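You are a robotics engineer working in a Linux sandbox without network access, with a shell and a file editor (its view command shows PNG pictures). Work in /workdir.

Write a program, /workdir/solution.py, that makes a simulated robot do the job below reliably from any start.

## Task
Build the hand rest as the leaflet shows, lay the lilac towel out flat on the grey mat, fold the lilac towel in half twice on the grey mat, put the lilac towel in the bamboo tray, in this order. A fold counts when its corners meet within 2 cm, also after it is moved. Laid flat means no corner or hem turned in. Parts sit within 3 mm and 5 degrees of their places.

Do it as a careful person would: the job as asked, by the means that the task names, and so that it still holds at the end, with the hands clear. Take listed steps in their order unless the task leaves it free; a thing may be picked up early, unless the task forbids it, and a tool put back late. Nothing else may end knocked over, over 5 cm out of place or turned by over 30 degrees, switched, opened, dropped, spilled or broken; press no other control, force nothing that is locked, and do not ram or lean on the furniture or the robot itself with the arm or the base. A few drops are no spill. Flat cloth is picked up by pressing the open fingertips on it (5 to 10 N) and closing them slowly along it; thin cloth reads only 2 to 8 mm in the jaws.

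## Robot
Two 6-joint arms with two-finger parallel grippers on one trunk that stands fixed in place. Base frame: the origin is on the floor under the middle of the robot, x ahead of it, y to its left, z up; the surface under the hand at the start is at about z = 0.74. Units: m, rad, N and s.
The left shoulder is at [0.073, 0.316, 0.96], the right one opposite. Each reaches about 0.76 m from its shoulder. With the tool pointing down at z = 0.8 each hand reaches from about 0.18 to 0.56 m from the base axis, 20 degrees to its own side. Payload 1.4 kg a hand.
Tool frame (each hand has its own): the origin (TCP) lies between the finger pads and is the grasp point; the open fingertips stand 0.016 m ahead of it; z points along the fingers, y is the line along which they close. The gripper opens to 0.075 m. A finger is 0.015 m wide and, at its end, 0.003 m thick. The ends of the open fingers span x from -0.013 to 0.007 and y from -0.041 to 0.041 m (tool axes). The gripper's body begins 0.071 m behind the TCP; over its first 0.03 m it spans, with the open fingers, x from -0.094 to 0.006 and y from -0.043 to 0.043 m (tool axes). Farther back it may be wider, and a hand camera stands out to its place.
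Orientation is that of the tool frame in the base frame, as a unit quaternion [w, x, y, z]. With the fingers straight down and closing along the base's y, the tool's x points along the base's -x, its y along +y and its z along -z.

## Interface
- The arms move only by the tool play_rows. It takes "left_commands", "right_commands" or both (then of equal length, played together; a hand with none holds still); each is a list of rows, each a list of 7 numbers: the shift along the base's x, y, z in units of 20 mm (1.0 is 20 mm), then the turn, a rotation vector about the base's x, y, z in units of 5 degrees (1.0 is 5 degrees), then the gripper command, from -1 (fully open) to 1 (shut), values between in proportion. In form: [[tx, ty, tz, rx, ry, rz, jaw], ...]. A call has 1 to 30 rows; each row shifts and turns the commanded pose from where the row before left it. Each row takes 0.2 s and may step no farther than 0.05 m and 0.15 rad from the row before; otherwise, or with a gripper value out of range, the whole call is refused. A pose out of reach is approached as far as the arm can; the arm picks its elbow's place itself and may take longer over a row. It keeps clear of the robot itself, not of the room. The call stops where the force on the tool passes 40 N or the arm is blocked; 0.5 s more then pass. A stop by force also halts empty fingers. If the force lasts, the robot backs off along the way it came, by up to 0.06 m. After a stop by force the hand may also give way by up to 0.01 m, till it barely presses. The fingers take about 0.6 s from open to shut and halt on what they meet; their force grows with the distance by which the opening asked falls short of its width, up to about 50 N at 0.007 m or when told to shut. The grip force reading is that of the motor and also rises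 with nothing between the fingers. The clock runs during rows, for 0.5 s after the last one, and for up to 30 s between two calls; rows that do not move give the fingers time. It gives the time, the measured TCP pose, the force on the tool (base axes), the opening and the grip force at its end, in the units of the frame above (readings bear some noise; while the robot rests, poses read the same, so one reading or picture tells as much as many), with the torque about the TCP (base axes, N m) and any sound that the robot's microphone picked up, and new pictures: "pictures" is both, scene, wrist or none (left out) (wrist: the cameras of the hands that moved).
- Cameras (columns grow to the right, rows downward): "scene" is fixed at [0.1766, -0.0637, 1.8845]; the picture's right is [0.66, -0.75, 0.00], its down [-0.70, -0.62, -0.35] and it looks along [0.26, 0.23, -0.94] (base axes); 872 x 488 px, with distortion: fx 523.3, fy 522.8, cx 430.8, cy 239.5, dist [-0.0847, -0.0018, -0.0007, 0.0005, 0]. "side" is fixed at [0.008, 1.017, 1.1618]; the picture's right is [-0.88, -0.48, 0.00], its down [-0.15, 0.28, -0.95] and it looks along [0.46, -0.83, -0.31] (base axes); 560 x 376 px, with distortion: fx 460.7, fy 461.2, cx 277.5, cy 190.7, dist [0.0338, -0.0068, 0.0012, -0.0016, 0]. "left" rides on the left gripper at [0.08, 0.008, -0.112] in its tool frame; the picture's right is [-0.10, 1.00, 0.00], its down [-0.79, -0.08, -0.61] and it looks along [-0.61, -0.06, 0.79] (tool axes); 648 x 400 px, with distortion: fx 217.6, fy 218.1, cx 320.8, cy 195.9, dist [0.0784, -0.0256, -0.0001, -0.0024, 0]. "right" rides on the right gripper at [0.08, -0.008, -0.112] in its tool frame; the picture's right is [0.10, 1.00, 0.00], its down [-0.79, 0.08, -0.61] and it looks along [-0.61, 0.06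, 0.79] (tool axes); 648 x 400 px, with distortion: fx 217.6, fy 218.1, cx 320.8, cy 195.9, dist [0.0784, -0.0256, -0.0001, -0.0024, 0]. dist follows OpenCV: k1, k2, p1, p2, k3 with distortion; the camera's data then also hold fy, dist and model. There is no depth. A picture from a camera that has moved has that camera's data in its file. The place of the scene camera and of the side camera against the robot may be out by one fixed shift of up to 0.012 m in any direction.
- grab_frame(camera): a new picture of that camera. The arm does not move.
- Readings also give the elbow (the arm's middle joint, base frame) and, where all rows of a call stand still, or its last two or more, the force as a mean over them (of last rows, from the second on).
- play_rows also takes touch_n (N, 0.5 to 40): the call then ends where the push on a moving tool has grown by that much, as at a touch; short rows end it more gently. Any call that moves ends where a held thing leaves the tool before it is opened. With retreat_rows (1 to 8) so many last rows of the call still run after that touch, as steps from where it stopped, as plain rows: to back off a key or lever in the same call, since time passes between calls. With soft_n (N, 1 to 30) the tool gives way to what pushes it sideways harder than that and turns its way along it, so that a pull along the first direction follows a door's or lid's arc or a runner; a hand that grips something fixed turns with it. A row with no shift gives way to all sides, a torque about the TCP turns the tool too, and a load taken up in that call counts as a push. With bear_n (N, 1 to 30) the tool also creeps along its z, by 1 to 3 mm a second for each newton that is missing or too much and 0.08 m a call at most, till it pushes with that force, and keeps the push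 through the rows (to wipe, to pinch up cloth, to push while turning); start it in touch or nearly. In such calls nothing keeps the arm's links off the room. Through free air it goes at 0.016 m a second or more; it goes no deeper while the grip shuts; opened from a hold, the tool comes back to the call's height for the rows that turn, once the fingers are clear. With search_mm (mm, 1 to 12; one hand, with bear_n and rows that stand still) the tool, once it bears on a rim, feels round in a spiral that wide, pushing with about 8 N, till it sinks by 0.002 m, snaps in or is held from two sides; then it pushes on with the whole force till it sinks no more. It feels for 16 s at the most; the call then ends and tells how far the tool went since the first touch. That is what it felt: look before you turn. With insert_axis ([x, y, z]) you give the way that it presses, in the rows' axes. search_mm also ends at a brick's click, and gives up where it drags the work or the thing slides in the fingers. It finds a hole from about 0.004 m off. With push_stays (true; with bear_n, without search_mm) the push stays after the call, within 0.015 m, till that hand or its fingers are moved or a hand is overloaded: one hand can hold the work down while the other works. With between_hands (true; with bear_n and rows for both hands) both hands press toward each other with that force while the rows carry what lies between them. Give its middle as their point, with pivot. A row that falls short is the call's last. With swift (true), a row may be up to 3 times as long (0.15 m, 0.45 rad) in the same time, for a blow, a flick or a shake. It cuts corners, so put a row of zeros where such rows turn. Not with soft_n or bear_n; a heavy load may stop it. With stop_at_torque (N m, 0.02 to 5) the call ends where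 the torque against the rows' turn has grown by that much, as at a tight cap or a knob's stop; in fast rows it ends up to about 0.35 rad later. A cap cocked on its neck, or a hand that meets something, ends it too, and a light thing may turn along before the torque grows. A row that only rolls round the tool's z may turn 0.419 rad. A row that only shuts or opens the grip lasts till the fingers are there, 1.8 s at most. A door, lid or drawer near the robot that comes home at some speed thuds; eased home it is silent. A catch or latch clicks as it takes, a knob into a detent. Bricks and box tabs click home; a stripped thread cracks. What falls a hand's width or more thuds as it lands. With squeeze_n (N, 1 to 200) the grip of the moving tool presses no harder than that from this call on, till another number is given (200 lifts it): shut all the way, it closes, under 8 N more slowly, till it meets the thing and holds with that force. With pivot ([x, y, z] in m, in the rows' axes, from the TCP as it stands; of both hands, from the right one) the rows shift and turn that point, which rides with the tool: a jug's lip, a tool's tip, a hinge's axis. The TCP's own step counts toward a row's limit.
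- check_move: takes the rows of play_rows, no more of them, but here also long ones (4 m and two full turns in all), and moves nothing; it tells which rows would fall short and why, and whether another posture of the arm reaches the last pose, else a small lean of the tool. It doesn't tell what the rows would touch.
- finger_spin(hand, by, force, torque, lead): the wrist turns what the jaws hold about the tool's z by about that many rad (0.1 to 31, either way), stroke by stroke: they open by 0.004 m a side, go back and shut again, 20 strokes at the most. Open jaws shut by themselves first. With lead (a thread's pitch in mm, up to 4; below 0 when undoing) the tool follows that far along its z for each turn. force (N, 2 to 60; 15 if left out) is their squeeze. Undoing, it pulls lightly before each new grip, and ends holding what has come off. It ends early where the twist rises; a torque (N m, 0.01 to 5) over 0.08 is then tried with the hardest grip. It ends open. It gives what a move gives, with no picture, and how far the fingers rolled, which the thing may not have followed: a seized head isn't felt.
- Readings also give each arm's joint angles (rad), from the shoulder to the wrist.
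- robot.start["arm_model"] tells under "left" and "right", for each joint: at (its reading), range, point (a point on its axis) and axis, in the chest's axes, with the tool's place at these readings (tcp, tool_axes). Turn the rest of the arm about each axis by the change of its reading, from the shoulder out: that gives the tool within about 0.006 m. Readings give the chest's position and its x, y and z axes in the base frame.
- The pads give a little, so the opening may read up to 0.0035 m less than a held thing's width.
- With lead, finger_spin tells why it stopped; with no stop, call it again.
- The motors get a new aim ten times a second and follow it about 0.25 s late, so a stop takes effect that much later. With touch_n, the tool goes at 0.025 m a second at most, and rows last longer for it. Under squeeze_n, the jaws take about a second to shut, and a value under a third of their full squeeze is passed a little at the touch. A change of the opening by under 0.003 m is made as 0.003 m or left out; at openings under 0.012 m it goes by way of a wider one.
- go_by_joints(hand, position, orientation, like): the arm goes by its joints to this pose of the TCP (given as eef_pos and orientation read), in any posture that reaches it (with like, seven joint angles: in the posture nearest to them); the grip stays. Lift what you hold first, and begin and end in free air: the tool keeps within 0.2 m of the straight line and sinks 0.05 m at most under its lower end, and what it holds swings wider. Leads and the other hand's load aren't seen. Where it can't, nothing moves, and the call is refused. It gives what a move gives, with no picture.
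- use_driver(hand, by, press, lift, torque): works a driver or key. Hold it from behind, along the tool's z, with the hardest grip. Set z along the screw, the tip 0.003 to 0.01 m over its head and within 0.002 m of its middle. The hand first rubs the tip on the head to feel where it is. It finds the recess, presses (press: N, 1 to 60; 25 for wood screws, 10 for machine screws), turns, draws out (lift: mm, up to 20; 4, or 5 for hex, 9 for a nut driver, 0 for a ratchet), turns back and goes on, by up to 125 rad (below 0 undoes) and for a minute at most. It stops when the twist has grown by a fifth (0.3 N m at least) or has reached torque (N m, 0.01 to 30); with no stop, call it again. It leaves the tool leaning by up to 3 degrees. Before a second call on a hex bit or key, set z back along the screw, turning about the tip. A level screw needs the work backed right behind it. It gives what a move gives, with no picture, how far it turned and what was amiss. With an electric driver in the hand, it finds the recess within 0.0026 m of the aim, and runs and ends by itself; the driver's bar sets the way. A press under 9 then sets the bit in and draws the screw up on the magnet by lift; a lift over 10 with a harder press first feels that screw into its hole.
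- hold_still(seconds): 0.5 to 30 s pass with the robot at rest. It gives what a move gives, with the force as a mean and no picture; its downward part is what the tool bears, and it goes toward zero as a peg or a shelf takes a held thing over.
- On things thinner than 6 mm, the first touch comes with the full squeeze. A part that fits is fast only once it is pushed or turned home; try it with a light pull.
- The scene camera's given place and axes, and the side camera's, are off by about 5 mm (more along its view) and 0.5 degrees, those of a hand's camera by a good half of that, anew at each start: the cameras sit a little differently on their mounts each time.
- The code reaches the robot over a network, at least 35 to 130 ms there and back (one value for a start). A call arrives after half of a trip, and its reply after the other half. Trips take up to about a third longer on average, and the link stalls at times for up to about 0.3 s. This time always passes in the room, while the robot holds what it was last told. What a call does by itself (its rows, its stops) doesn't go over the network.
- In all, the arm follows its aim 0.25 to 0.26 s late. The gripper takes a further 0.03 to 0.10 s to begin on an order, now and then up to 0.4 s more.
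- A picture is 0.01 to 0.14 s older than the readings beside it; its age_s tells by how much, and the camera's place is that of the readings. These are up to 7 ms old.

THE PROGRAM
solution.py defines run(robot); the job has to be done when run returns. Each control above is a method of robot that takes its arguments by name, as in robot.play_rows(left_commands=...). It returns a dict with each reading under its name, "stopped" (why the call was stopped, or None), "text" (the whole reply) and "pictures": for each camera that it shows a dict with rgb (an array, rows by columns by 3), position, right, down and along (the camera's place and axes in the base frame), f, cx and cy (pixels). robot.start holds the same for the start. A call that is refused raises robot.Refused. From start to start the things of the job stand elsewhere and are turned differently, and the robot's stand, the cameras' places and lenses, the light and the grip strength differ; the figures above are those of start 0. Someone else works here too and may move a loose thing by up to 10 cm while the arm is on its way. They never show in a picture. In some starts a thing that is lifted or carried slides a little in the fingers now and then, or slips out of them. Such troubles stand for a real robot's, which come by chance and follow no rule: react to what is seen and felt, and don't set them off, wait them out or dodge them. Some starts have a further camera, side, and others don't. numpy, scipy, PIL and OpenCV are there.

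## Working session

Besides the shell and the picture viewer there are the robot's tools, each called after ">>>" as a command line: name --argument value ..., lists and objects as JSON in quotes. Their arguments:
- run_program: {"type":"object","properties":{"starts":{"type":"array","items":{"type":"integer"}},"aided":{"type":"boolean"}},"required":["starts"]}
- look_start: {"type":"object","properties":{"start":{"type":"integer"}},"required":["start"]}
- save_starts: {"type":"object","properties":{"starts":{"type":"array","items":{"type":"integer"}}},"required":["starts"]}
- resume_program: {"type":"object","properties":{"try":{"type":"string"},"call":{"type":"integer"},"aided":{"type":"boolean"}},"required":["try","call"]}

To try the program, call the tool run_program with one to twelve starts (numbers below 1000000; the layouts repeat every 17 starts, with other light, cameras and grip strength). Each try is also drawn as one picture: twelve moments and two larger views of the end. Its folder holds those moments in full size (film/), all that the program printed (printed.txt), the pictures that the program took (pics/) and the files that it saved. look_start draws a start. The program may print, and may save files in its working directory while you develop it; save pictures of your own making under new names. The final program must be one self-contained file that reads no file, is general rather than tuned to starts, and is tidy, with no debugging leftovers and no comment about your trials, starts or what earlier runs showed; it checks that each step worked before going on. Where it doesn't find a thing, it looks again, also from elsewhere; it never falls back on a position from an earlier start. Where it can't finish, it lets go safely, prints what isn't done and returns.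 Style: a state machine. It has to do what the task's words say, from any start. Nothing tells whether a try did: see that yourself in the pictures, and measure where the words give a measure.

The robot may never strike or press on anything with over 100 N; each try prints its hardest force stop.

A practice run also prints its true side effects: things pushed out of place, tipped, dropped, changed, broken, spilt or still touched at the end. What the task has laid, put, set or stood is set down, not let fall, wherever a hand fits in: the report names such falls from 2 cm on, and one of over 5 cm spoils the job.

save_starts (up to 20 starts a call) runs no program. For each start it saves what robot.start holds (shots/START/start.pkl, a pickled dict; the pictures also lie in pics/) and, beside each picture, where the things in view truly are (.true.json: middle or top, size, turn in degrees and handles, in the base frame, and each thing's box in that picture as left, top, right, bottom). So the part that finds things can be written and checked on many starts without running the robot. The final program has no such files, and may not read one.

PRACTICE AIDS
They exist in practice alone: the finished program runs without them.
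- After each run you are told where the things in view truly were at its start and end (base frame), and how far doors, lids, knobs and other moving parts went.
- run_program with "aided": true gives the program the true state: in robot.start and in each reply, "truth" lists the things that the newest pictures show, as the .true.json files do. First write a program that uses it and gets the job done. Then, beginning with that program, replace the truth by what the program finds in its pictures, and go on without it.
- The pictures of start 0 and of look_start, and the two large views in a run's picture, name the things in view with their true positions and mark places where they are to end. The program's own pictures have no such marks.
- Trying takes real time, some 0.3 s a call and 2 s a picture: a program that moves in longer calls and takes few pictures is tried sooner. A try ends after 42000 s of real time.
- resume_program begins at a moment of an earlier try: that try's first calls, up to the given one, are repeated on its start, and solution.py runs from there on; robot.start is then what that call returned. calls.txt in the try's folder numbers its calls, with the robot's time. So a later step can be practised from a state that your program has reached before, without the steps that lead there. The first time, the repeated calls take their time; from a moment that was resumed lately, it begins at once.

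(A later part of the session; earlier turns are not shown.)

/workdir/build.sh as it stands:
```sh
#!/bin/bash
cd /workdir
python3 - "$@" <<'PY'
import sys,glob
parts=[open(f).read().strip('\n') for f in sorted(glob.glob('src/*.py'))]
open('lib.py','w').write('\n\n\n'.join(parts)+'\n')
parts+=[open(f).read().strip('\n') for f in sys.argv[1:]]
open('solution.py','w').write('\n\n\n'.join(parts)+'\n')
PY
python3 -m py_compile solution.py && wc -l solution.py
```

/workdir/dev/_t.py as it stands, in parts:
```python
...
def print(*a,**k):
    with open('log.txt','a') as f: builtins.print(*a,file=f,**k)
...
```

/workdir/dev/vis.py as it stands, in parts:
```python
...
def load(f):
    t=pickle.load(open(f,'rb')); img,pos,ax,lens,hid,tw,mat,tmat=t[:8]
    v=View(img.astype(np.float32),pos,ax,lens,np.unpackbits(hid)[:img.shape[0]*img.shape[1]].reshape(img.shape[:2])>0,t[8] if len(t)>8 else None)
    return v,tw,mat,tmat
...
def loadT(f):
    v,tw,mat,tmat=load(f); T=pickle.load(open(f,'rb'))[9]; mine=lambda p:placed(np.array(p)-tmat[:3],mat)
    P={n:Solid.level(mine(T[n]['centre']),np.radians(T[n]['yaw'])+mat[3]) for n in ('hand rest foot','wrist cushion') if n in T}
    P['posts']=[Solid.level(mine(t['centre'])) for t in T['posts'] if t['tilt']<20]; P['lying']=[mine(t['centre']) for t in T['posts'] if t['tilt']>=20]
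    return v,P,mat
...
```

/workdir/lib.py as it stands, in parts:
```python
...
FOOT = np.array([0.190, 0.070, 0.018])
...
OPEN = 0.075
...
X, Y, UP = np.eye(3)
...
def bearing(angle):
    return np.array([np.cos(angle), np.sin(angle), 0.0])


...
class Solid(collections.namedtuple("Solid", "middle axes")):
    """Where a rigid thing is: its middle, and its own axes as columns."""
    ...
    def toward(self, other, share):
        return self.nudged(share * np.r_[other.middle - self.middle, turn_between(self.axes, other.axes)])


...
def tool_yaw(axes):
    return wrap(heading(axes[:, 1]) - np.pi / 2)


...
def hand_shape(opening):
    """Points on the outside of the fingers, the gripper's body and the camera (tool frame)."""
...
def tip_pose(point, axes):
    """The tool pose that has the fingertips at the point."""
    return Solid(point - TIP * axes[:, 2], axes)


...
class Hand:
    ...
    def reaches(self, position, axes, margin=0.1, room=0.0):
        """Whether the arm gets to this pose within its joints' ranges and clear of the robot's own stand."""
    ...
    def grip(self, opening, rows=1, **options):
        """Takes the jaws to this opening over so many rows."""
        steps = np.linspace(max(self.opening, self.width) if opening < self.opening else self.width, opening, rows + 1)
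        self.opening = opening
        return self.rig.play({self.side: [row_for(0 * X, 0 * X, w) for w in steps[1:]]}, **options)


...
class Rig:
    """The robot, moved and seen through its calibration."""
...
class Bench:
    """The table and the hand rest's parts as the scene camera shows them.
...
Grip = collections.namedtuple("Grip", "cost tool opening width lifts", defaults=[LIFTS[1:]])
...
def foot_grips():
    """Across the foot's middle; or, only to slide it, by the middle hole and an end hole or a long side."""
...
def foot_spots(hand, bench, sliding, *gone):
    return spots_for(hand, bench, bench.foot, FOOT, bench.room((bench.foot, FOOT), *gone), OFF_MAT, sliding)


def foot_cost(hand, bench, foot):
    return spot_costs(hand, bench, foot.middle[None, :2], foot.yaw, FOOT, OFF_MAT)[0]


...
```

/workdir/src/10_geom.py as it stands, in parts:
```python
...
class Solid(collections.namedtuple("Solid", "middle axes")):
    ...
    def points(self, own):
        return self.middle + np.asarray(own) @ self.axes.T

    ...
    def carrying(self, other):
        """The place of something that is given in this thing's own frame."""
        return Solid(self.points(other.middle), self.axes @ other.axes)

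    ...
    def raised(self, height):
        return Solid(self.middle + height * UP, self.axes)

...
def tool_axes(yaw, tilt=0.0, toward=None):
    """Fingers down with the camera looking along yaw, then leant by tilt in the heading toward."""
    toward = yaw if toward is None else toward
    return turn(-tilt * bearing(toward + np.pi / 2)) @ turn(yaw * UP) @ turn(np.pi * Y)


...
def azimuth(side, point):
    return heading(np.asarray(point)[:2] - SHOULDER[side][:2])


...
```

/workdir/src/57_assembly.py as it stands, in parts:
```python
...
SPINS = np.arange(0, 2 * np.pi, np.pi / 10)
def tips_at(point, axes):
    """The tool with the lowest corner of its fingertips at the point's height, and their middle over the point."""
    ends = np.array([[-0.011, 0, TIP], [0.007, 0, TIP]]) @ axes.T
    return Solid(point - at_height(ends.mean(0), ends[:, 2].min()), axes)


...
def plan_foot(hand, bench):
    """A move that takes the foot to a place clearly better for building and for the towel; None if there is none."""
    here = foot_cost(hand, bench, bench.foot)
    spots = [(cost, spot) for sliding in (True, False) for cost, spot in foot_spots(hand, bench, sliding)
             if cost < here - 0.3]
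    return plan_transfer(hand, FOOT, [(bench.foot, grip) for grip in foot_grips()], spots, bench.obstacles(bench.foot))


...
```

```bash
cd /workdir && cat src/55_transfer.py src/57_assembly.py
```

```text
# ---------------------------------------------------------------------------------------------
# Moving rigid parts
# ---------------------------------------------------------------------------------------------

LIFTS = (0.004, 0.012, 0.035, 0.06, 0.09, 0.12)
Grip = collections.namedtuple("Grip", "cost tool opening width lifts", defaults=[LIFTS[1:]])
Plan = collections.namedtuple("Plan", "cost thing grip goal lift")
NUDGES = np.vstack([0 * X, 0.0035 * arc(np.array([0, 3, 1, 4, 2, 5]) * np.pi / 3),
                    0.007 * arc(np.array([0, 4, 2, 6, 1, 5, 3, 7]) * np.pi / 4)])


def clearance(points, boxes):
    """The least distance from the points to any of the boxes."""
    return min([np.linalg.norm(np.maximum(np.abs(solid.own(points)) - size / 2, 0), axis=1).min()
                for solid, size in boxes], default=1.0)


def box_points(size):
    return np.array(list(itertools.product(*[np.linspace(-s / 2, s / 2, 2 + int(s / 0.02)) for s in size])))


def way_between(start, goal, lift, count=9):
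    """A thing's places from over its start to over its goal, all at the height of the lift."""
    level = max(start.middle[2] + lift, goal.middle[2] + min(lift, 0.015))
    steps = [start.toward(goal, share) for share in np.linspace(0, 1, count)]
    return [step.raised(level - step.middle[2]) for step in steps]


def plan_transfer(hand, size, choices, goals, boxes):
    """The cheapest way to take a thing by one of the (thing, grip) choices to one of the (cost, place) goals."""
    shape = box_points(size)

    def fits(tool, opening, margin):
        points = tool.points(hand_shape(opening))
        return hand.reaches(*tool) and points[:, 2].min() > TABLE_Z + 0.001 and clearance(points, boxes) > margin

    def stands_at(place, grip, opening, margin):
        return all(fits(place.raised(height).carrying(grip.tool), opening, margin) for height in (0.0, 0.05))

    def passes(plan, margin):
        way = way_between(plan.thing, plan.goal, plan.lift, 17)
        return (stands_at(plan.goal, plan.grip, plan.grip.width + 0.016, margin)
                and all(clearance(step.points(shape), boxes) > margin + 0.003 for step in way[2:-2])
                and all(fits(step.carrying(plan.grip.tool), plan.grip.width, margin + 0.003) for step in way))

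    plans = []
    for margin, penalty in ((0.01, 0.0), (0.002, 0.5)):
        takes = [(thing, grip) for thing, grip in choices if stands_at(thing, grip, grip.opening, margin)]
        for (thing, grip), (cost, goal) in itertools.product(takes, goals):
            cost += penalty + grip.cost + 0.04 * np.arccos(np.clip(np.sum(thing.axes * goal.axes) / 2 - 0.5, -1, 1))
            plans += [(Plan(cost + 4 * lift, thing, grip, goal, lift), margin) for lift in grip.lifts]
    return next((plan for plan, margin in sorted(plans, key=lambda pair: pair[0].cost) if passes(plan, margin)), None)


class Load:
    """A part on its way in a hand; offset is where the tool is in the part's own frame."""

    def __init__(self, hand, plan, name):
        self.hand, self.plan, self.name, self.offset = hand, plan, name, plan.grip.tool
        self.origin = plan.thing

    def __enter__(self):
        return self

    def __exit__(self, kind, *_):
        """Whatever went wrong, a part that is still in the hand is set down where it was taken."""
        if kind and self.hand.opening == 0.0:
            with contextlib.suppress(Trouble):
                self.check()
                self.go([self.place.raised(0.02)] + way_between(self.origin, self.plan.goal, self.plan.lift)[::-1],
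                        speed=0.12)
                self.lower(self.origin, 0.01)
            self.release()

    @property
    def place(self):
        return self.hand.pose.carrying(self.offset.relative(Solid.level(0 * X)))

    def seen_at(self, place):
        self.offset = place.relative(self.hand.pose)

    def check(self):
        if abs(self.hand.width - self.plan.grip.width) > 0.008:
            raise Trouble("the %s is not in the hand" % self.name)

    def hover(self, place, *points):
        """The picture from the open hand round this place of the part, drawn back till the points show."""
        tool = place.carrying(self.offset)
        behind = max([tool.own(point)[0] - 0.07 for point in points] + [0.0])
        back = at_height(tool.axes[:, 0], 0.0)
        self.hand.opening = self.plan.grip.opening
        for share in np.linspace(1, 0, 5):
            position = tool.middle + back * share * behind / (back @ back)
            if self.hand.reaches(position, tool.axes, 0.05):
                break
        self.hand.travel(position, tool.axes)
        return self.hand.look()

    def take(self, thing, height, squeeze):
        """Goes down round the part from just above it and closes the jaws."""
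        hand, tool = self.hand, thing.carrying(self.offset)
        hand.settle(*tool.raised(height))
        for _ in range(2):
            hand.move(*tool, touch_n=5)
            if hand.position[2] < tool.middle[2] + 0.003:
                break
        if hand.position[2] > tool.middle[2] + 0.006:
            raise Trouble("the fingers met something over the %s" % self.name)
        hand.grip(0.0, squeeze_n=squeeze)
        hand.rig.note("took")
        self.origin = thing
        self.check()

    def go(self, places, **options):
        stopped = self.hand.rig.follow({self.hand.side: [place.carrying(self.offset) for place in places]}, **options)
        self.check()
        return stopped

    def carry(self, goal):
        """Lifts the part and takes it to over its goal."""
        way = way_between(self.plan.thing, goal, self.plan.lift)
        shift = at_height(self.place.middle - way[0].middle, 0.0)
        way = [step.nudged(np.r_[shift * share, 0, 0, 0]) for step, share in zip(way, np.linspace(1, 0, len(way)))]
        for places, speed in ((way[:1], 0.1), (way[1:], 0.15)):
            if self.go(places, speed=speed) and norm(self.place.middle - places[-1].middle) > 0.012:
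                raise Trouble("the %s was stopped on its way" % self.name)

    def lower(self, goal, height):
        """Lowers the part from this height over its goal till it touches; gives how far above the goal that is."""
        self.hand.settle(*goal.raised(height).carrying(self.offset))
        self.go([goal.raised(-0.01)], touch_n=4)
        return self.place.middle[2] - goal.middle[2]

    def press(self, goal, force, **options):
        """Pushes the part down with this force; gives how far above its goal it then is."""
        self.hand.rig.play({self.hand.side: [row_for(0 * X, 0 * X, 0.0)] * 6}, bear_n=force, insert_axis=[0, 0, -1],
                           **options)
        self.check()
        return self.place.middle[2] - goal.middle[2]

    def fit_into(self, seat, depth, aside, sight=lambda seat: seat):
        """Pushes the part home in a seat so deep; sight(seat) finds the seat anew from just above it.

        The part is first set on the rim beside the seat, so that how far it sinks is known by feel."""
        rim = seat.raised(depth).nudged(np.r_[aside, 0, 0, 0])
        self.lower(rim, 0.012)
        rim_height = self.press(rim, 6) + 0.0015
        if not -0.009 < rim_height < 0.015:
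            raise Trouble("the %s did not meet its seat" % self.name)
        self.seen_at(self.place.raised(-rim_height))
        self.hand.rig.log("rim", rim_height)
        for nudge in NUDGES:
            self.go([self.place.raised(0.008), seat.raised(depth + 0.012)], speed=0.08, rest=1)
            seat = sight(seat)
            aim = Solid(seat.points(nudge), seat.axes)
            self.lower(aim, depth + 0.005)
            high = self.press(aim, 7)
            if high < depth - 0.004:
                high = self.press(aim, 16)
            self.hand.rig.log("pressed", high, self.place.middle - seat.middle)
            self.hand.rig.note("pressed")
            if -0.008 < high < 0.002:
                return self.release()
        raise Trouble("the %s would not go home" % self.name)

    def release(self):
        self.hand.grip(min(self.plan.grip.opening, self.plan.grip.width + 0.016), rows=4)
        self.hand.rig.follow({self.hand.side: self.hand.over(*self.hand.pose)[:3]}, speed=0.12)
# ---------------------------------------------------------------------------------------------
# Building the hand rest
# ---------------------------------------------------------------------------------------------

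OFF_MAT = 0.12
SPINS = np.arange(0, 2 * np.pi, np.pi / 10)


def tips_at(point, axes):
    """The tool with the lowest corner of its fingertips at the point's height, and their middle over the point."""
    ends = np.array([[-0.011, 0, TIP], [0.007, 0, TIP]]) @ axes.T
    return Solid(point - at_height(ends.mean(0), ends[:, 2].min()), axes)


def foot_grips():
    """Across the foot's middle; or, only to slide it, by the middle hole and an end hole or a long side."""
    for half, tilt in itertools.product((0.0, np.pi), np.arange(0.0, 0.6, 0.05)):
        yield Grip(0.5 * tilt + 0.1, tips_at(-0.004 * UP, tool_axes(half, tilt)), OPEN, 0.069, LIFTS)
        for (across, opening, width), sign in itertools.product(((X, 0.067, 0.051), (Y, 0.041, 0.027)), (1, -1)):
            point = at_height(sign * across * (opening / 2 + 0.0015), FOOT[2] / 2 - 0.008)
            tool = tips_at(point, tool_axes(heading(across) - np.pi / 2 + half, tilt))
            yield Grip(0.5 * abs(tilt - 0.1) + 0.1 * across[1], tool, opening, width, LIFTS[:1])


def post_grip(tilt, below=0.012):
    return Grip(tilt, Solid((POST_LENGTH / 2 - below) * UP + 0.003 * -X, tool_axes(0.0, tilt)), 0.046, 0.021)


def cushion_grips():
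    """Across the cushion's middle, where it has no leaning to tip in the fingers."""
    for tilt in np.arange(0.0, 0.6, 0.05):
        axes = tool_axes(0.0, tilt)
        yield Grip(tilt, Solid(-0.003 * X + 0.002 * UP, axes), OPEN, 0.053)


def spine(middles, yaw, size):
    """Points along the middle line of a long part, for each of its places."""
    return middles[:, None] + np.linspace(-0.5, 0.5, 9)[:, None] * (size[0] - 0.7 * size[1]) * bearing(yaw)[:2]


def least_on(bench, field, middles, yaw, size):
    """The least that a field of distances leaves beside a long part, for each of its places."""
    return sample(field, bench.chart.cells(spine(middles, yaw, size))).min(1) - 0.55 * size[1]


def spot_costs(hand, bench, middles, yaw, size, off_mat):
    """What speaks against these places for a long part: being near the mat, or too far or too near for the arm."""
    outward = middles - SHOULDER[hand.side][:2]
    crowding = np.maximum(0, off_mat - least_on(bench, bench.off_mat, middles, yaw, size))
    return (100 * crowding ** 2 + 15 * np.maximum(0, np.linalg.norm(outward, axis=1) - 0.44)
            + 8 * np.maximum(0, 0.28 - spine(middles, yaw, size)[..., 0].min(1))
            + 0.1 * np.abs(wrap(yaw - np.arctan2(outward[:, 1], outward[:, 0]), np.pi)))


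def spots_for(hand, bench, thing, size, room, off_mat, sliding=False):
    """The best free place for a long part at each turn, with its cost; when sliding, with a free way there."""
    middles, spots = bench.chart.points[::4, ::4].reshape(-1, 2), []
    shift = middles - thing.middle[:2]
    for twist in np.linspace(-np.pi / 2, np.pi / 2, 13):
        free = least_on(bench, room, middles, thing.yaw + twist, size)
        cost = (spot_costs(hand, bench, middles, thing.yaw + twist, size, off_mat) + 10 * (free < 0.012)
                + 12 * np.maximum(0, 0.03 - free) + 0.3 * np.linalg.norm(shift, axis=1))
        for share in np.linspace(0.2, 0.85, 5) if sliding else []:
            cost += 10 * (least_on(bench, room, middles - (1 - share) * shift, thing.yaw + share * twist, size) < 0.005)
        if cost.min() < 10:
            spots.append((cost.min(), Solid.level(at_height(middles[cost.argmin()], thing.middle[2]), thing.yaw + twist)))
    return spots


def foot_spots(hand, bench, sliding, *gone):
    return spots_for(hand, bench, bench.foot, FOOT, bench.room((bench.foot, FOOT), *gone), OFF_MAT, sliding)


def foot_cost(hand, bench, foot):
    return spot_costs(hand, bench, foot.middle[None, :2], foot.yaw, FOOT, OFF_MAT)[0]


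def cushion_is_in_the_way(hand, bench):
    """Whether the foot would find a much better place if the cushion were gone."""
    now, then = (min([cost for cost, _ in foot_spots(hand, bench, False, *gone)], default=10.0)
                 for gone in ([], [(bench.cushion, CUSHION)]))
    return then < min(now, foot_cost(hand, bench, bench.foot)) - 0.4


def plan_foot(hand, bench):
    """A move that takes the foot to a place clearly better for building and for the towel; None if there is none."""
    here = foot_cost(hand, bench, bench.foot)
    spots = [(cost, spot) for sliding in (True, False) for cost, spot in foot_spots(hand, bench, sliding)
             if cost < here - 0.3]
    return plan_transfer(hand, FOOT, [(bench.foot, grip) for grip in foot_grips()], spots, bench.obstacles(bench.foot))


def seen_again(fit, view, guess, name):
    solid, share = fit_about(fit, view, guess)
    LOG("share", name, share, solid.middle - guess.middle)
    if share < 0.62:
        raise Trouble("the %s is not where it was" % name)
    return solid


def move_foot(hand, plan):
    with Load(hand, plan, "foot") as load:
        foot = seen_again(fit_foot, load.hover(plan.thing.raised(0.024)), plan.thing, "foot")
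        hand.rig.log("foot", foot, plan)
        load.take(foot, 0.018, 25 if plan.lift < 0.01 else 200)
        load.seen_at(Solid(at_height(load.place.middle, plan.thing.middle[2]), foot.axes))
        load.carry(plan.goal)
        hand.rig.note("carried")
        load.lower(plan.goal, min(plan.lift, 0.008))
        load.release()


def take_post(load, bench, post):
    """Looks at the post again from above and takes it."""
    others = [other for other in bench.posts + bench.seated() if other is not post]
    seen = post_near(load.hover(load.plan.thing.raised(0.05)), post, others)
    load.hand.rig.log("post", seen, load.plan)
    if seen is None or stands(seen) != stands(post) or norm(seen.middle - post.middle) > 0.025:
        raise Trouble("the post is not where it was")
    twist = 0.0 if stands(post) else wrap(heading(seen.axes[:, 2]) - heading(post.axes[:, 2]), np.pi)
    seen = Solid(seen.middle, turn(twist * UP) @ load.plan.thing.axes)
    load.take(seen, 0.034, 40)
    load.seen_at(seen)


def standing_grips(hand, post):
    radial = azimuth(hand.side, post.middle)
    return [(post.spun(radial + spin), post_grip(tilt)._replace(cost=tilt + 0.05 * abs(wrap(spin))))
            for spin in SPINS for tilt in np.arange(0.0, 0.65, 0.1)]


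def lying_grips(post):
    """Across a lying post by either end, with the tool leaning along it one way or the other."""
    for half, tilt in itertools.product((0.0, np.pi), np.arange(-0.65, 0.8, 0.05)):
        thing = Solid(post.middle, turn(half * UP) @ post.axes)
        lying = lying_post(post.middle[:2], 0.0, post.middle[2] - POST[0] / 2)
        tool = tips_at(lying.middle + [0.012 * np.sign(-tilt), 0.0, -0.008], tool_axes(0.0, tilt))
        yield thing, Grip(0.3 * abs(tilt), lying.relative(tool), 0.046, 0.021)


def post_spots(hand, bench, post):
    """A few free places for a post that are in easy reach, with their costs."""
    room, points = bench.room((post, POST))[::4, ::4].ravel(), bench.chart.points[::4, ::4].reshape(-1, 2)
    cost = (10 * np.maximum(0, 0.06 - room) + 3 * np.abs(np.linalg.norm(points - SHOULDER[hand.side][:2], axis=1) - 0.37)
            + np.linalg.norm(points - post.middle[:2], axis=1) + 10 * (room < 0.025))
    for _ in range(8):
        best = cost.argmin()
        if cost[best] < 10:
            yield cost[best], points[best]
        cost = np.where(np.linalg.norm(points - points[best], axis=1) < 0.05, np.inf, cost)


def stand_post_up(hand, bench, post):
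    """Stands a fallen post on its end; if it lies badly for that, lays it where that can be done."""
    choices, spots = list(lying_grips(post)), list(post_spots(hand, bench, post))
    upright = [(cost, standing_post(place).spun(spin).spun(half, Y))
               for cost, place in spots for spin in SPINS[::2] for half in (0.0, np.pi)]
    across = [(cost, lying_post(place, azimuth(hand.side, place) + sign * np.pi / 2))
              for cost, place in spots for sign in (1, -1)]
    plan = (plan_transfer(hand, POST, choices, upright, bench.obstacles(post))
            or plan_transfer(hand, POST, choices, across, bench.obstacles(post)))
    if plan is None:
        raise Trouble("there is no way to pick a fallen post up")
    with Load(hand, plan, "post") as load:
        take_post(load, bench, post)
        load.carry(plan.goal)
        load.lower(plan.goal, 0.01)
        hand.rig.note("stood")
        load.release()


def behind_posts(view, posts):
    """The view with what these posts hide blanked out."""
    view = view.standing(view.position, view.axes)
    for post in posts:
        view.hidden = view.hidden | grown(post_pixels(view, post), 2)
    return view


def fit_one_post(hand, bench, post):
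    """Takes a standing post and pushes it home in an empty hole."""
    empty = [hole for hole, filled in zip(HOLES, bench.filled) if not filled]
    hole = max(empty, key=lambda hole: norm(bench.foot.points(hole) - post.middle))
    seat = Solid.level(seated_post(bench.foot, hole).middle, azimuth(hand.side, bench.foot.points(hole)))
    plan = plan_transfer(hand, POST, standing_grips(hand, post),
                         [(0.1 * abs(wrap(spin)), seat.spun(spin)) for spin in SPINS], bench.obstacles(post))
    if plan is None:
        raise Trouble("there is no way to take a post to the foot")

    def sight(seat):
        view = hand.look()
        held = fit_post(view, load.place, IN_HAND, on_wood=False)[0]
        foot = seen_again(fit_foot, behind_posts(view, [held] + bench.seated()),
                          bench.foot.nudged(np.r_[seat.middle - plan.goal.middle, 0, 0, 0]), "foot")
        found = Solid(seated_post(foot, hole).middle, seat.axes)
        held, share = fit_post(view, held.raised(found.middle[2] - seat.middle[2]), IN_HAND, on_wood=False)
        hand.rig.log("over", foot, load.place.relative(held), share)
        hand.rig.note("over")
        if norm((held.middle - load.place.middle)[:2]) > 0.007:
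            raise Trouble("the post has turned in the fingers")
        load.seen_at(Solid(held.middle, load.place.axes))
        return found

    with Load(hand, plan, "post") as load:
        take_post(load, bench, post)
        aside = bench.foot.axes[:, 1] * np.copysign(0.016, bench.foot.own(SHOULDER[hand.side])[1])
        load.carry(plan.goal.nudged(np.r_[aside + HOLE_DEPTH * UP, 0, 0, 0]))
        load.fit_into(plan.goal, HOLE_DEPTH, aside, sight)


def plan_cushion(hand, bench, goals):
    """The load of the cushion for one of the goals; a hand that must lean across it rolls it as it closes."""
    choices = [(bench.cushion.spun(half).spun(roll, X).raised(0.03 * abs(roll)),
                grip._replace(cost=grip.cost + 1.5 * abs(roll)))
               for half in (0.0, np.pi) for roll in np.arange(-0.35, 0.36, 0.07) for grip in cushion_grips()]
    plan = plan_transfer(hand, CUSHION, choices, goals, bench.obstacles(bench.cushion))
    if plan is None:
        raise Trouble("there is no way to move the cushion")
    return Load(hand, plan, "cushion")


def take_cushion(load, bench):
    view = load.hover(load.plan.thing.raised(0.06), *bench.cushion.points(BOX_CORNERS * CUSHION))
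    cushion = seen_again(fit_cushion, view, bench.cushion, "cushion")
    load.hand.rig.log("cushion", cushion, 1.0, load.plan)
    load.hand.rig.note("cushion", load.hand)
    thing = cushion.carrying(bench.cushion.relative(load.plan.thing))
    load.take(thing, 0.04, 45)
    along = thing.axes[:, 0]
    load.seen_at(load.place.nudged(np.r_[along * (along @ (thing.middle - load.place.middle)), 0, 0, 0]))


def shelve_cushion(hand, bench):
    """Sets the cushion down on the mat for the time being."""
    room = np.where(bench.off_mat < 0.02, bench.room((bench.cushion, CUSHION)), 0.0)
    spots = spots_for(hand, bench, bench.cushion, CUSHION, room, -1.0)
    with plan_cushion(hand, bench, [(cost, spot.spun(half)) for cost, spot in spots for half in (0.0, np.pi)]) as load:
        take_cushion(load, bench)
        load.carry(load.plan.goal)
        load.lower(load.plan.goal, 0.008)
        load.release()


def fit_the_cushion(hand, bench):
    """Takes the cushion and pushes its sockets home over the posts."""
    with plan_cushion(hand, bench, [(0.0, seated_cushion(bench.foot).spun(half)) for half in (0.0, np.pi)]) as load:
        goal = load.plan.goal
        view = load.hover(goal.raised(SOCKET_DEPTH + 0.004), *bench.foot.points(BOX_CORNERS * FOOT))
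        foot = seen_again(fit_foot, behind_posts(view, bench.seated()), bench.foot, "foot")
        hand.rig.log("foot", foot)
        hand.rig.note("foot", hand)
        seat = seated_cushion(foot).carrying(seated_cushion(bench.foot).relative(goal))
        take_cushion(load, bench)
        aside = 0.015 * seat.axes[:, 1]
        load.carry(seat.nudged(np.r_[aside + SOCKET_DEPTH * UP, 0, 0, 0]))
        hand.rig.note("carried")
        load.fit_into(seat, SOCKET_DEPTH, aside)
```

```bash
cd /workdir && cat src/45_parts_sight.py | sed -n 150,270p; cat dev/vis.py; grep -n "" runs/081_start71/log.txt | head -60; ls runs/081_start71 | head -30
```

```text
    return abs(post.axes[2, 2]) > 0.9


def post_guesses(view, chart, gold, level=TABLE_Z):
    """The likeliest standing post and the likeliest lying post on this level, from the gold in the picture."""
    slices = [chart.drawn(view, level + z, gold)[0] for z in np.linspace(0.005, POST_LENGTH - 0.003, 7)]
    column = blur(np.mean(slices, 0), 0.006 / chart.cell)
    _, middle, yaw = chart.best_rectangle(chart.drawn(view, level + POST[0] / 2, gold)[0], POST[:0:-1], 0.009,
                                          np.arange(0, np.pi, np.pi / 18))
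    return standing_post(chart.points.reshape(-1, 2)[column.argmax()], level), lying_post(middle, yaw, level)


def post_near(view, guess, others):
    """The post at about this place as a hand's camera sees it, standing or lying; None if there is none."""
    gold = colours(view)["gold"] * ~view.hidden
    for other in others:
        gold *= ~post_pixels(view, other)
    level = guess.middle[2] - POST[2 if stands(guess) else 0] / 2
    fits = [fit_post(view, post) for post in post_guesses(view, Chart.around(guess.middle, 0.06, 0.002), gold, level)]
    post, share = max(fits, key=lambda fit: fit[1] + gold[post_pixels(view, fit[0])].sum() / (gold.sum() + 1))
    inside = post_pixels(view, post) & ~view.hidden
    return post if share > 0.5 and inside.any() and gold[inside].mean() > 0.5 else None


class Bench:
    """The table and the hand rest's parts as the scene camera shows them.

    Once the foot has all of its posts, the cushion may be up on them and hide them: the rest is then topped."""

    def __init__(self, view, mat, before=None):
        self.view, self.mat, self.colours = view, mat, colours(view)
        self.chart = Chart(mat[:2] + [-0.3, -0.25], mat[:2] + [0.245, 0.75], 0.003)
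        self.find_table()
        seat = seated_cushion(before.foot).middle if before and all(before.filled) else None
        self.cushion = None if seat is None else self.find_cushion(seat[2])
        self.topped = self.cushion is not None and norm(self.cushion.middle - seat) < 0.025
        if self.topped:
            self.foot, self.filled, self.posts = before.foot, before.filled, []
        else:
            self.cushion, self.foot = self.find_cushion(TABLE_Z + CUSHION[2] / 2), self.find_foot()
            self.filled = [self.foot is not None and self.is_filled(hole) for hole in HOLES]
            self.posts = self.find_posts()

    def drawn(self, colour, z):
        return self.chart.drawn(self.view, z, self.colours[colour])[0]

    def find_table(self):
        local = (self.chart.points - self.mat[:2]) @ turn(self.mat[3] * UP)[:2, :2]
        self.off_mat = np.linalg.norm(np.maximum(np.abs(local) - np.array(MAT_SIZE) / 2, 0), axis=2)
        self.bare = (self.drawn("wood", TABLE_Z) > 0.5) | (self.off_mat < 0.008)
        self.bare = grown(grown(self.bare, 1), -1) & self.chart.drawn(self.view, TABLE_Z)[1]
        self.table = grown(self.chart.under(self.chart.points[largest(grown(self.bare, -4))]), 4)

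    def find_cushion(self, z):
        pink = self.drawn("pink", z + (CUSHION[2] - PAD[2]) / 2)
        score, middle, yaw = self.chart.best_rectangle(pink, PAD, 0.02, np.arange(0, np.pi, 0.06))
        if score < 0.45:
            return None
        return fit_cushion(self.view, Solid.level(at_height(middle, z), yaw), ON_TABLE, (4, 2))[0]

    def find_foot(self):
        z = TABLE_Z + FOOT[2]
        white = np.where(self.table & (self.off_mat > 0.015), self.drawn("pale", z), self.drawn("white", z))
        solid = np.maximum(white, ndimage.binary_fill_holes(white > 0.5))
        score, middle, yaw = self.chart.best_rectangle(solid, FOOT, 0.02, np.arange(0, np.pi, 0.06))
        if score < 0.55:
            return None
        return fit_foot(self.view, Solid.level(at_height(middle, TABLE_Z + FOOT[2] / 2), yaw), ON_TABLE, (4, 2))[0]

    def is_filled(self, hole):
        post = seated_post(self.foot, hole)
        shaft = self.view.pixels(post.points(np.linspace(-0.015, 0.03, 8)[:, None] * UP))
        floor = self.view.pixels(self.foot.points(hole))
        return bool(sample(self.colours["white"], shaft).mean() < 0.3
                    and sample(self.colours["gold"], shaft).mean() > 0.25
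                    and sample(self.colours["black"], floor[None])[0] < 0.9)

    def find_posts(self):
        """The posts that are not in the foot."""
        gold, posts = self.colours["gold"].copy(), []
        for post in self.seated():
            gold *= ~grown(post_pixels(self.view, post), 2)
        if self.cushion:
            gold *= ~grown(box_pixels(self.view, self.cushion, CUSHION), 2)
        edge = cv2.convexHull(self.chart.points[self.table].astype(np.float32))[:, 0]
        gold *= silhouette(self.view, [at_height(point, TABLE_Z + z) for point in edge for z in (0.0, 0.03)])
        for _ in range(len(HOLES) - sum(self.filled)):
            guesses = post_guesses(self.view, self.chart, gold)
            masks = [post_pixels(self.view, post) for post in guesses]
            scores = [gold[mask].sum() / (mask.sum() + gold[grown(mask, 6) & ~mask].sum()) for mask in masks]
            post = guesses[int(scores[1] > scores[0] + 0.05)]
            if max(scores) > 0.25:
                posts.append(self.resting(post))
                gold *= ~grown(post_pixels(self.view, post), 2)
        return posts

    def resting(self, post):
        """A post that seems to be inside the foot is on top of it, nearer to the camera."""
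        if self.foot is None or np.any(np.abs(self.foot.own(post.middle)[:2]) > FOOT[:2] / 2 + 0.005):
            return post
        ray = self.view.position - post.middle
        return Solid(post.middle + ray * FOOT[2] / ray[2], post.axes)

    def seated(self):
        return [seated_post(self.foot, hole) for hole, filled in zip(HOLES, self.filled) if filled]

    def obstacles(self, *without):
        """The parts as boxes, but for these."""
        boxes = [(self.foot, FOOT), (self.cushion, CUSHION)] + [(post, POST) for post in self.posts + self.seated()]
        return [(solid, size) for solid, size in boxes if solid and not any(solid is other for other in without)]

    def room(self, *gone):
        """How far each cell is from the table's edge and from everything on it but these boxes."""
        free = self.bare.copy()
        for solid, size in gone:
            free |= self.chart.drawn(self.view, TABLE_Z, grown(box_pixels(self.view, solid, size), 3))[0] > 0.5
        for solid, size in self.obstacles(*[solid for solid, _ in gone]):
            free &= ~self.chart.under(solid.points(BOX_CORNERS * size))
        return self.chart.cell * ndimage.distance_transform_edt(np.pad(self.table & free, 1))[1:-1, 1:-1]
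import sys; sys.path.insert(0,'/workdir')
from lib import *
import pickle,glob,os
np.set_printoptions(precision=3,suppress=True,linewidth=200)
def load(f):
    t=pickle.load(open(f,'rb')); img,pos,ax,lens,hid,tw,mat,tmat=t[:8]
    v=View(img.astype(np.float32),pos,ax,lens,np.unpackbits(hid)[:img.shape[0]*img.shape[1]].reshape(img.shape[:2])>0,t[8] if len(t)>8 else None)
    return v,tw,mat,tmat
def show(v,ch,o,W,z=0.745,marks=(),tag=''):
    d,sh=ch.drawn(v,z); d[~sh]*=0.4; k=W/max(ch.shape)
    g=np.log(0.45)/np.log(d.mean()/255); im=cv2.resize((255*(d/255)**min(g,1)).astype(np.uint8)[:,:,::-1].transpose(1,0,2)[::-1,::-1].copy(),None,fx=k,fy=k)
    P=lambda p:tuple(int(round(x)) for x in ((np.array(ch.shape)-0.5-ch.cells(p)[::-1])*k-0.5))
    if o:
        for p in o.points[::2]: cv2.circle(im,P(p),0,(0,255,255),1)
        for c in o.corners():
            cv2.line(im,P(c.tip),P(c.tip+0.02*c.inward),(0,0,255),1); cv2.putText(im,f'{c.score*100:.0f}',P(c.tip-0.012*c.inward),0,0.45,(0,0,255),1)
    for p in marks: cv2.circle(im,P(p),4,(0,255,0),1)
    out=np.zeros((W,W,3),np.uint8); out[:im.shape[0],:im.shape[1]]=im[:W,:W]; cv2.putText(out,tag,(3,14),0,0.45,(0,255,0),1); return out
def sheet(ims,cols):
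    while len(ims)%cols: ims.append(ims[0]*0)
    cv2.imwrite('/workdir/my/a.png',np.vstack([np.hstack(ims[i:i+cols]) for i in range(0,len(ims),cols)]))
def loadT(f):
    v,tw,mat,tmat=load(f); T=pickle.load(open(f,'rb'))[9]; mine=lambda p:placed(np.array(p)-tmat[:3],mat)
    P={n:Solid.level(mine(T[n]['centre']),np.radians(T[n]['yaw'])+mat[3]) for n in ('hand rest foot','wrist cushion') if n in T}
    P['posts']=[Solid.level(mine(t['centre'])) for t in T['posts'] if t['tilt']<20]; P['lying']=[mine(t['centre']) for t in T['posts'] if t['tilt']>=20]
    return v,P,mat
def overlay(v,pts,centre,half,W,tag=''):
    k=W/(2*half); c=np.array(centre).round(); M=np.array([[k,0,-k*(c[0]-half)],[0,k,-k*(c[1]-half)]])
    im=cv2.warpAffine(v.image[:,:,::-1],M,(W,W),flags=cv2.INTER_CUBIC).clip(0,255); g=np.log(0.45)/np.log(max(im.mean(),20)/255); im=(255*(im/255)**min(g,1)).astype(np.uint8)
    for p in pts:
        px=v.pixels(p)
        for q in px[v.shows(px)]: cv2.circle(im,tuple((M@np.r_[q,1]*16).round().astype(int).tolist()),14,(255,0,0),-1,cv2.LINE_AA,4)
    im=np.ascontiguousarray(im[::-1,::-1]); cv2.putText(im,tag,(3,14),0,0.45,(0,255,0),1); return im
1:== find_the_mat call 0 t=0.0 real=0
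2:== calibrate_arms call 2 t=5.0 real=7
3:[23] cal left 10 0.942 0.975
4:[44] cal right 10 0.942 0.983
5:== survey_parts call 44 t=70.2 real=79
6:   s1 ([False, False, False], [1, 1, 1])
7:     T st foot(636 432 749)y78t0 cushion(489 509 760)y64t0 (379 393 772)t0 (337 410 772)t0 (383 560 772)t0
8:== move_cushion_aside call 45 t=70.2 real=84
9:[47] share cushion 1 (3 5 -0)
10:[47] cushion <490.8 511.5 759.7 | 0.1 -0.2 63.7> 1 plan(from <488.1 506.6 760.0 | 0.0 -0.0 63.7> to <484.5 242.3 760.0 | 0.0 0.0 48.7> lift 0.012 cost 0.05 w 0.053)
11:[48] cushion s2 l p=(473 476 808) w=75.1
12:     T st foot(636 432 749)y78t0 cushion(489 509 760)y64t0 (379 393 772)t0 (337 410 772)t0 (383 560 772)t0
13:[53] took s3 l p=(488 511 745) w=50.8
14:     T st foot(636 432 749)y78t0 cushion(489 509 760)y63t0 (379 393 772)t0 (337 410 772)t0 (383 560 772)t0
15:== survey_parts call 62 t=95.4 real=117
16:   s4 ([False, False, False], [1, 1, 1])
17:     T st foot(636 432 749)y78t0 cushion(483 241 761)y49t0 (379 393 772)t0 (337 410 772)t0 (383 560 772)t0
18:== place_foot call 64 t=99.7 real=124
19:[66] share foot 0.43 (23 -2 -21)
20:[66] trouble s4
21:     T st foot(630 487 749)y79t0 cushion(483 241 761)y49t0 (379 393 772)t0 (337 410 772)t0 (383 560 772)t0
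22:place foot: the foot is not where it was
23:== recover call 66 t=105.1 real=129
24:== survey_parts call 67 t=109.8 real=132
25:   s5 ([False, False, False], [1, 1, 1])
26:     T st foot(626 532 749)y79t0 cushion(483 241 761)y49t0 (379 393 772)t0 (337 410 772)t0 (383 560 772)t0
27:== fit_post call 68 t=109.8 real=135
28:[68] trouble s5
29:     T st foot(626 532 749)y79t0 cushion(483 241 761)y49t0 (379 393 772)t0 (337 410 772)t0 (383 560 772)t0
30:fit post: there is no way to take a post to the foot
31:== recover call 68 t=109.8 real=153
32:== survey_parts call 68 t=109.8 real=153
33:   s6 ([False, False, False], [1, 1, 1])
34:     T st foot(626 532 749)y79t0 cushion(483 241 761)y49t0 (379 393 772)t0 (337 410 772)t0 (383 560 772)t0
35:== fit_post call 69 t=109.8 real=167
36:[69] trouble s6
37:     T st foot(626 532 749)y79t0 cushion(483 241 761)y49t0 (379 393 772)t0 (337 410 772)t0 (383 560 772)t0
38:fit post: there is no way to take a post to the foot
39:== recover call 69 t=109.8 real=184
40:== survey_parts call 69 t=109.8 real=184
41:   s7 ([False, False, False], [1, 1, 1])
42:     T st foot(626 532 749)y79t0 cushion(483 241 761)y49t0 (379 393 772)t0 (337 410 772)t0 (383 560 772)t0
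43:== fit_post call 70 t=109.8 real=197
44:[70] trouble s7
45:     T st foot(626 532 749)y79t0 cushion(483 241 761)y49t0 (379 393 772)t0 (337 410 772)t0 (383 560 772)t0
46:fit post: there is no way to take a post to the foot
47:== recover call 70 t=109.8 real=203
48:== survey_parts call 70 t=109.8 real=203
49:   s8 ([False, False, False], [1, 1, 1])
50:     T st foot(626 532 749)y79t0 cushion(483 241 761)y49t0 (379 393 772)t0 (337 410 772)t0 (383 560 772)t0
51:== fit_post call 71 t=109.8 real=210
52:[71] trouble s8
53:     T st foot(626 532 749)y79t0 cushion(483 241 761)y49t0 (379 393 772)t0 (337 410 772)t0 (383 560 772)t0
54:fit post: there is no way to take a post to the foot
55:== recover call 71 t=109.8 real=216
56:== survey_parts call 71 t=109.8 real=216
57:   s9 ([False, False, False], [1, 1, 1])
58:     T st foot(626 532 749)y79t0 cushion(483 241 761)y49t0 (379 393 772)t0 (337 410 772)t0 (383 560 772)t0
59:== fit_post call 72 t=109.8 real=222
60:[72] trouble s9
calls.txt
film
film.png
log.txt
pics
printed.txt
s001_survey_parts_scene.pkl
s001_survey_parts_scene.png
s002_cushion_left.pkl
s002_cushion_left.png
s003_took_left.pkl
s003_took_left.png
s004_survey_parts_scene.pkl
s004_survey_parts_scene.png
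s005_survey_parts_scene.pkl
s005_survey_parts_scene.png
s006_survey_parts_scene.pkl
s006_survey_parts_scene.png
s007_survey_parts_scene.pkl
s007_survey_parts_scene.png
s008_survey_parts_scene.pkl
s008_survey_parts_scene.png
s009_survey_parts_scene.pkl
s009_survey_parts_scene.png
s010_survey_parts_scene.pkl
s010_survey_parts_scene.png
s011_survey_parts_scene.pkl
s011_survey_parts_scene.png
s012_survey_parts_scene.pkl
s012_survey_parts_scene.png
```

View /workdir/runs/081_start71/s005_survey_parts_scene.png

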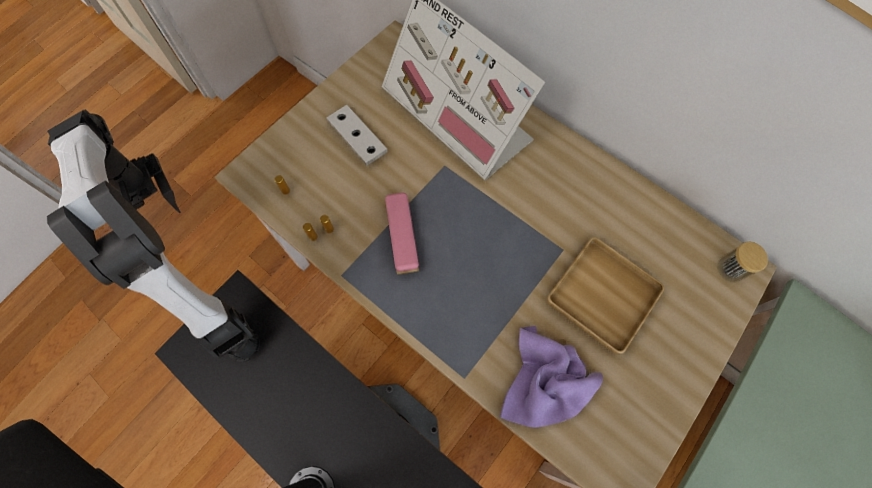

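```bash
cd /workdir && cat > dev/t_f.py <<'E'
from vis import *
import time
v,P,mat=loadT('/workdir/runs/081_start71/s005_survey_parts_scene.pkl')
S=pickle.load(open(sorted(glob.glob('/workdir/my/state/71_109*.pkl'))[0],'rb'))
class R: start={}
rig=Rig(R); h=rig.left; h.errors=S['rig'][2]['left'][0]; print(h.errors[6:9])
b=Bench(v,mat); print(b.foot.middle,b.foot.yaw)
here=foot_cost(h,b,b.foot); print(here)
for sl in (True,False): print([(round(c,2),s.middle[:2].round(2).tolist()) for c,s in foot_spots(h,b,sl)])
for g in foot_grips():
    t=b.foot.carrying(g.tool)
    if h.reaches(*t): print(g.cost,g.width,h.reaches(*t.raised(0.05)),t.points(hand_shape(g.opening))[:,2].min())
for tilt in np.arange(0,1.2,0.1): print(round(tilt,1),[h.reaches(*tip_pose(b.foot.points(np.array([x,0,0])),tool_axes(azimuth('left',b.foot.middle),tilt))) for x in (-0.09,-0.07,-0.035,0)])
E
python3 dev/t_f.py; sed -n 1,157p src/10_geom.py | grep -n "def tool_axes" -A8
```

```text
[-0.011 -0.003  0.   ]
[0.626 0.532 0.749] 1.3747658354143633
2.6815298129508514
[(np.float64(0.31), [0.46, 0.48]), (np.float64(0.33), [0.46, 0.49]), (np.float64(0.58), [0.47, 0.51]), (np.float64(0.58), [0.46, 0.53]), (np.float64(0.68), [0.46, 0.54]), (np.float64(0.59), [0.45, 0.54]), (np.float64(0.52), [0.47, 0.47]), (np.float64(0.38), [0.46, 0.48]), (np.float64(0.61), [0.47, 0.48]), (np.float64(0.72), [0.48, 0.47]), (np.float64(0.52), [0.47, 0.45]), (np.float64(0.33), [0.47, 0.46]), (np.float64(0.41), [0.47, 0.47])]
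[(np.float64(0.31), [0.46, 0.48]), (np.float64(0.33), [0.46, 0.49]), (np.float64(0.58), [0.47, 0.51]), (np.float64(0.58), [0.46, 0.53]), (np.float64(0.68), [0.46, 0.54]), (np.float64(0.59), [0.45, 0.54]), (np.float64(0.52), [0.47, 0.47]), (np.float64(0.38), [0.46, 0.48]), (np.float64(0.61), [0.47, 0.48]), (np.float64(0.72), [0.48, 0.47]), (np.float64(0.52), [0.47, 0.45]), (np.float64(0.33), [0.47, 0.46]), (np.float64(0.31), [0.46, 0.48])]
0.0 [False, False, False, False]
0.1 [False, False, False, False]
0.2 [False, False, False, False]
0.3 [False, False, False, False]
0.4 [False, False, False, False]
0.5 [np.True_, np.True_, False, False]
0.6 [np.True_, np.True_, np.True_, np.True_]
0.7 [np.True_, np.True_, np.True_, np.True_]
0.8 [np.True_, np.True_, np.True_, np.True_]
0.9 [np.True_, np.True_, np.True_, np.True_]
1.0 [np.True_, np.True_, np.True_, np.True_]
1.1 [np.True_, np.True_, np.True_, np.True_]
84:def tool_axes(yaw, tilt=0.0, toward=None):
85-    """Fingers down with the camera looking along yaw, then leant by tilt in the heading toward."""
86-    toward = yaw if toward is None else toward
87-    return turn(-tilt * bearing(toward + np.pi / 2)) @ turn(yaw * UP) @ turn(np.pi * Y)
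88-
89-
90-def tool_yaw(axes):
91-    return wrap(heading(axes[:, 1]) - np.pi / 2)
92-
```

```bash
cd /workdir && python3 - <<'E'
import sys; sys.path.insert(0,'dev'); from ed import *
f='src/57_assembly.py'
sub(f,'''    """Across the foot's middle; or, only to slide it, by the middle hole and an end hole or a long side."""
    for half, tilt in itertools.product((0.0, np.pi), np.arange(0.0, 0.6, 0.05)):''','''    """Across the foot's middle; or, only to slide it, by the middle hole and an end hole or a long side.

    A foot that is too far off for these is drawn nearer with the shut fingers hooked in its middle hole."""
    for spin, tilt in itertools.product(SPINS, np.arange(0.5, 0.9, 0.05)):
        tool = tips_at(0.006 * bearing(spin) + (FOOT[2] / 2 - 0.008) * UP, tool_axes(spin, tilt))
        yield Grip(2.0 + tilt, tool, 0.0, 0.0, [0.0])
    for half, tilt in itertools.product((0.0, np.pi), np.arange(0.0, 0.6, 0.05)):''',
'''    spots = [(cost, spot) for sliding in (True, False) for cost, spot in foot_spots(hand, bench, sliding)
             if cost < here - 0.3]
''','''    slides = foot_spots(hand, bench, True)
    part_ways = [bench.foot.toward(spot, share) for _, spot in slides for share in (0.3, 0.6)]
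    spots = slides + foot_spots(hand, bench, False) + [(foot_cost(hand, bench, spot) + 1, spot) for spot in part_ways]
    spots = [(cost, spot) for cost, spot in spots if cost < here - 0.3]
''',
'for spin in SPINS for tilt in np.arange(0.0, 0.65, 0.1)]','for spin in SPINS for tilt in np.arange(0.0, 0.85, 0.1)]',
'''    for tilt in np.arange(0.0, 0.6, 0.05):
        axes = tool_axes(0.0, tilt)
        yield Grip(tilt, Solid(-0.003 * X + 0.002 * UP, axes), OPEN, 0.053)''','''    for tilt in np.arange(0.0, 0.8, 0.05):
        yield Grip(tilt, Solid(-0.003 * X + 0.002 * UP, tool_axes(0.0, tilt)), OPEN, 0.053)''')
E
./build.sh; cat >> dev/t_f.py <<'E'
t=time.time(); p=plan_foot(h,b); print(time.time()-t); print(p.cost,p.grip.cost,p.goal.middle,p.goal.yaw,p.lift,tool_yaw(b.foot.carrying(p.grip.tool).axes))
E
python3 dev/t_f.py | tail -2; cat src/20_camera.py | sed -n 60,137p
```

```text
2375 solution.py
0.37026453018188477
3.0273648832731523 2.6500000000000004 [0.472 0.458 0.749] 2.68376277441011 0.0 0.11812874777179516


def blur(image, sigma):
    return cv2.GaussianBlur(np.asarray(image, np.float32), (0, 0), sigma)


def disc(radius):
    size = 2 * int(round(radius)) + 1
    return cv2.getStructuringElement(cv2.MORPH_ELLIPSE, (size, size))


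def grown(mask, radius):
    """The mask widened, or for a negative radius narrowed, by so many cells."""
    change = cv2.dilate if radius > 0 else cv2.erode
    return change(mask.astype(np.uint8), disc(abs(radius))) > 0


def largest(mask):
    """The mask's largest connected patch."""
    labels, count = ndimage.label(mask)
    return labels == 1 + np.bincount(labels.ravel())[1:].argmax() if count else mask


def outline_in(view, points, outward, along):
    """The pixels of an outline's points and its outward normals there."""
    pixels = view.pixels(points)
    tangent = unit(view.pixels(points + 1e-4 * along) - pixels)
    normals = np.stack([tangent[..., 1], -tangent[..., 0]], -1)
    out = view.pixels(points + 1e-4 * outward) - pixels
    return pixels, normals * np.where((normals * out).sum(-1) < 0, -1.0, 1.0)[..., None]


def steepest_rise(signal, pixels, normals, reach):
    """Where along each normal the signal rises most steeply, and by how much a pixel."""
    steps = np.arange(-reach - 1.5, reach + 1.6, 0.5)
    profile = sample(signal, pixels[:, None] + normals[:, None] * steps[:, None])
    slope = (profile[:, 4:] - profile[:, :-4]) / 2
    best = 1 + np.argmax(slope[:, 1:-1], 1)
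    before, peak, after = (slope[np.arange(len(slope)), best + k] for k in (-1, 0, 1))
    is_peak = (peak >= before) & (peak >= after)
    shift = steps[best + 2] + 0.25 * np.clip((before - after) / np.minimum(before - 2 * peak + after, -1e-9), -1, 1)
    return pixels + normals * shift[:, None], np.where(is_peak, peak, 0.0)


def fit_outlines(outlines, guess, spread, reaches, least_rise):
    """Fits parameters so that a model's outlines fall on rising edges.

    outlines(parameters) lists (view, signal, points, outward, along) for each part of the outline.
    Gives the parameters and the share of the visible outline that lies on an edge."""
    guess, spread = np.asarray(guess, float), np.asarray(spread, float)
    change, share = np.zeros(len(guess)), 0.0
    for reach in reaches:
        found, shown = [], 0
        for view, signal, points, outward, along in outlines(guess + change * spread):
            pixels, normals = outline_in(view, points, outward, along)
            edges, rise = steepest_rise(signal, pixels, normals, reach)
            seen = view.shows(pixels)
            shown += seen.sum()
            keep = seen & view.shows(edges) & (rise > least_rise)
            found.append((keep, edges[keep], normals[keep]))

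        def misses(x):
            return np.concatenate([((part[0].pixels(part[2][keep]) - edges) * normals).sum(1)
                                   for part, (keep, edges, normals) in zip(outlines(guess + x * spread), found)])

        change = robust_step(misses, change, max(0.4, reach / 5), 0.7)
        share = np.sum(np.abs(misses(change)) < 1.2) / max(shown, 20)
    return guess + change * spread, share


def robust_step(misses, start, scale, pull):
    """Parameters near the start that take up the misses; strays weigh little, and all are pulled toward zero."""
    base, step = misses(start), np.zeros(len(start))
    slopes = np.array([misses(start + nudge) - base for nudge in 1e-3 * np.eye(len(start))]).T / 1e-3
    for _ in range(20):
        weighted = slopes.T / (1 + ((base + slopes @ step) / scale) ** 2)
        step = -np.linalg.solve(weighted @ slopes + pull ** 2 * np.eye(len(start)), weighted @ base + pull ** 2 * start)
    return start + step
```

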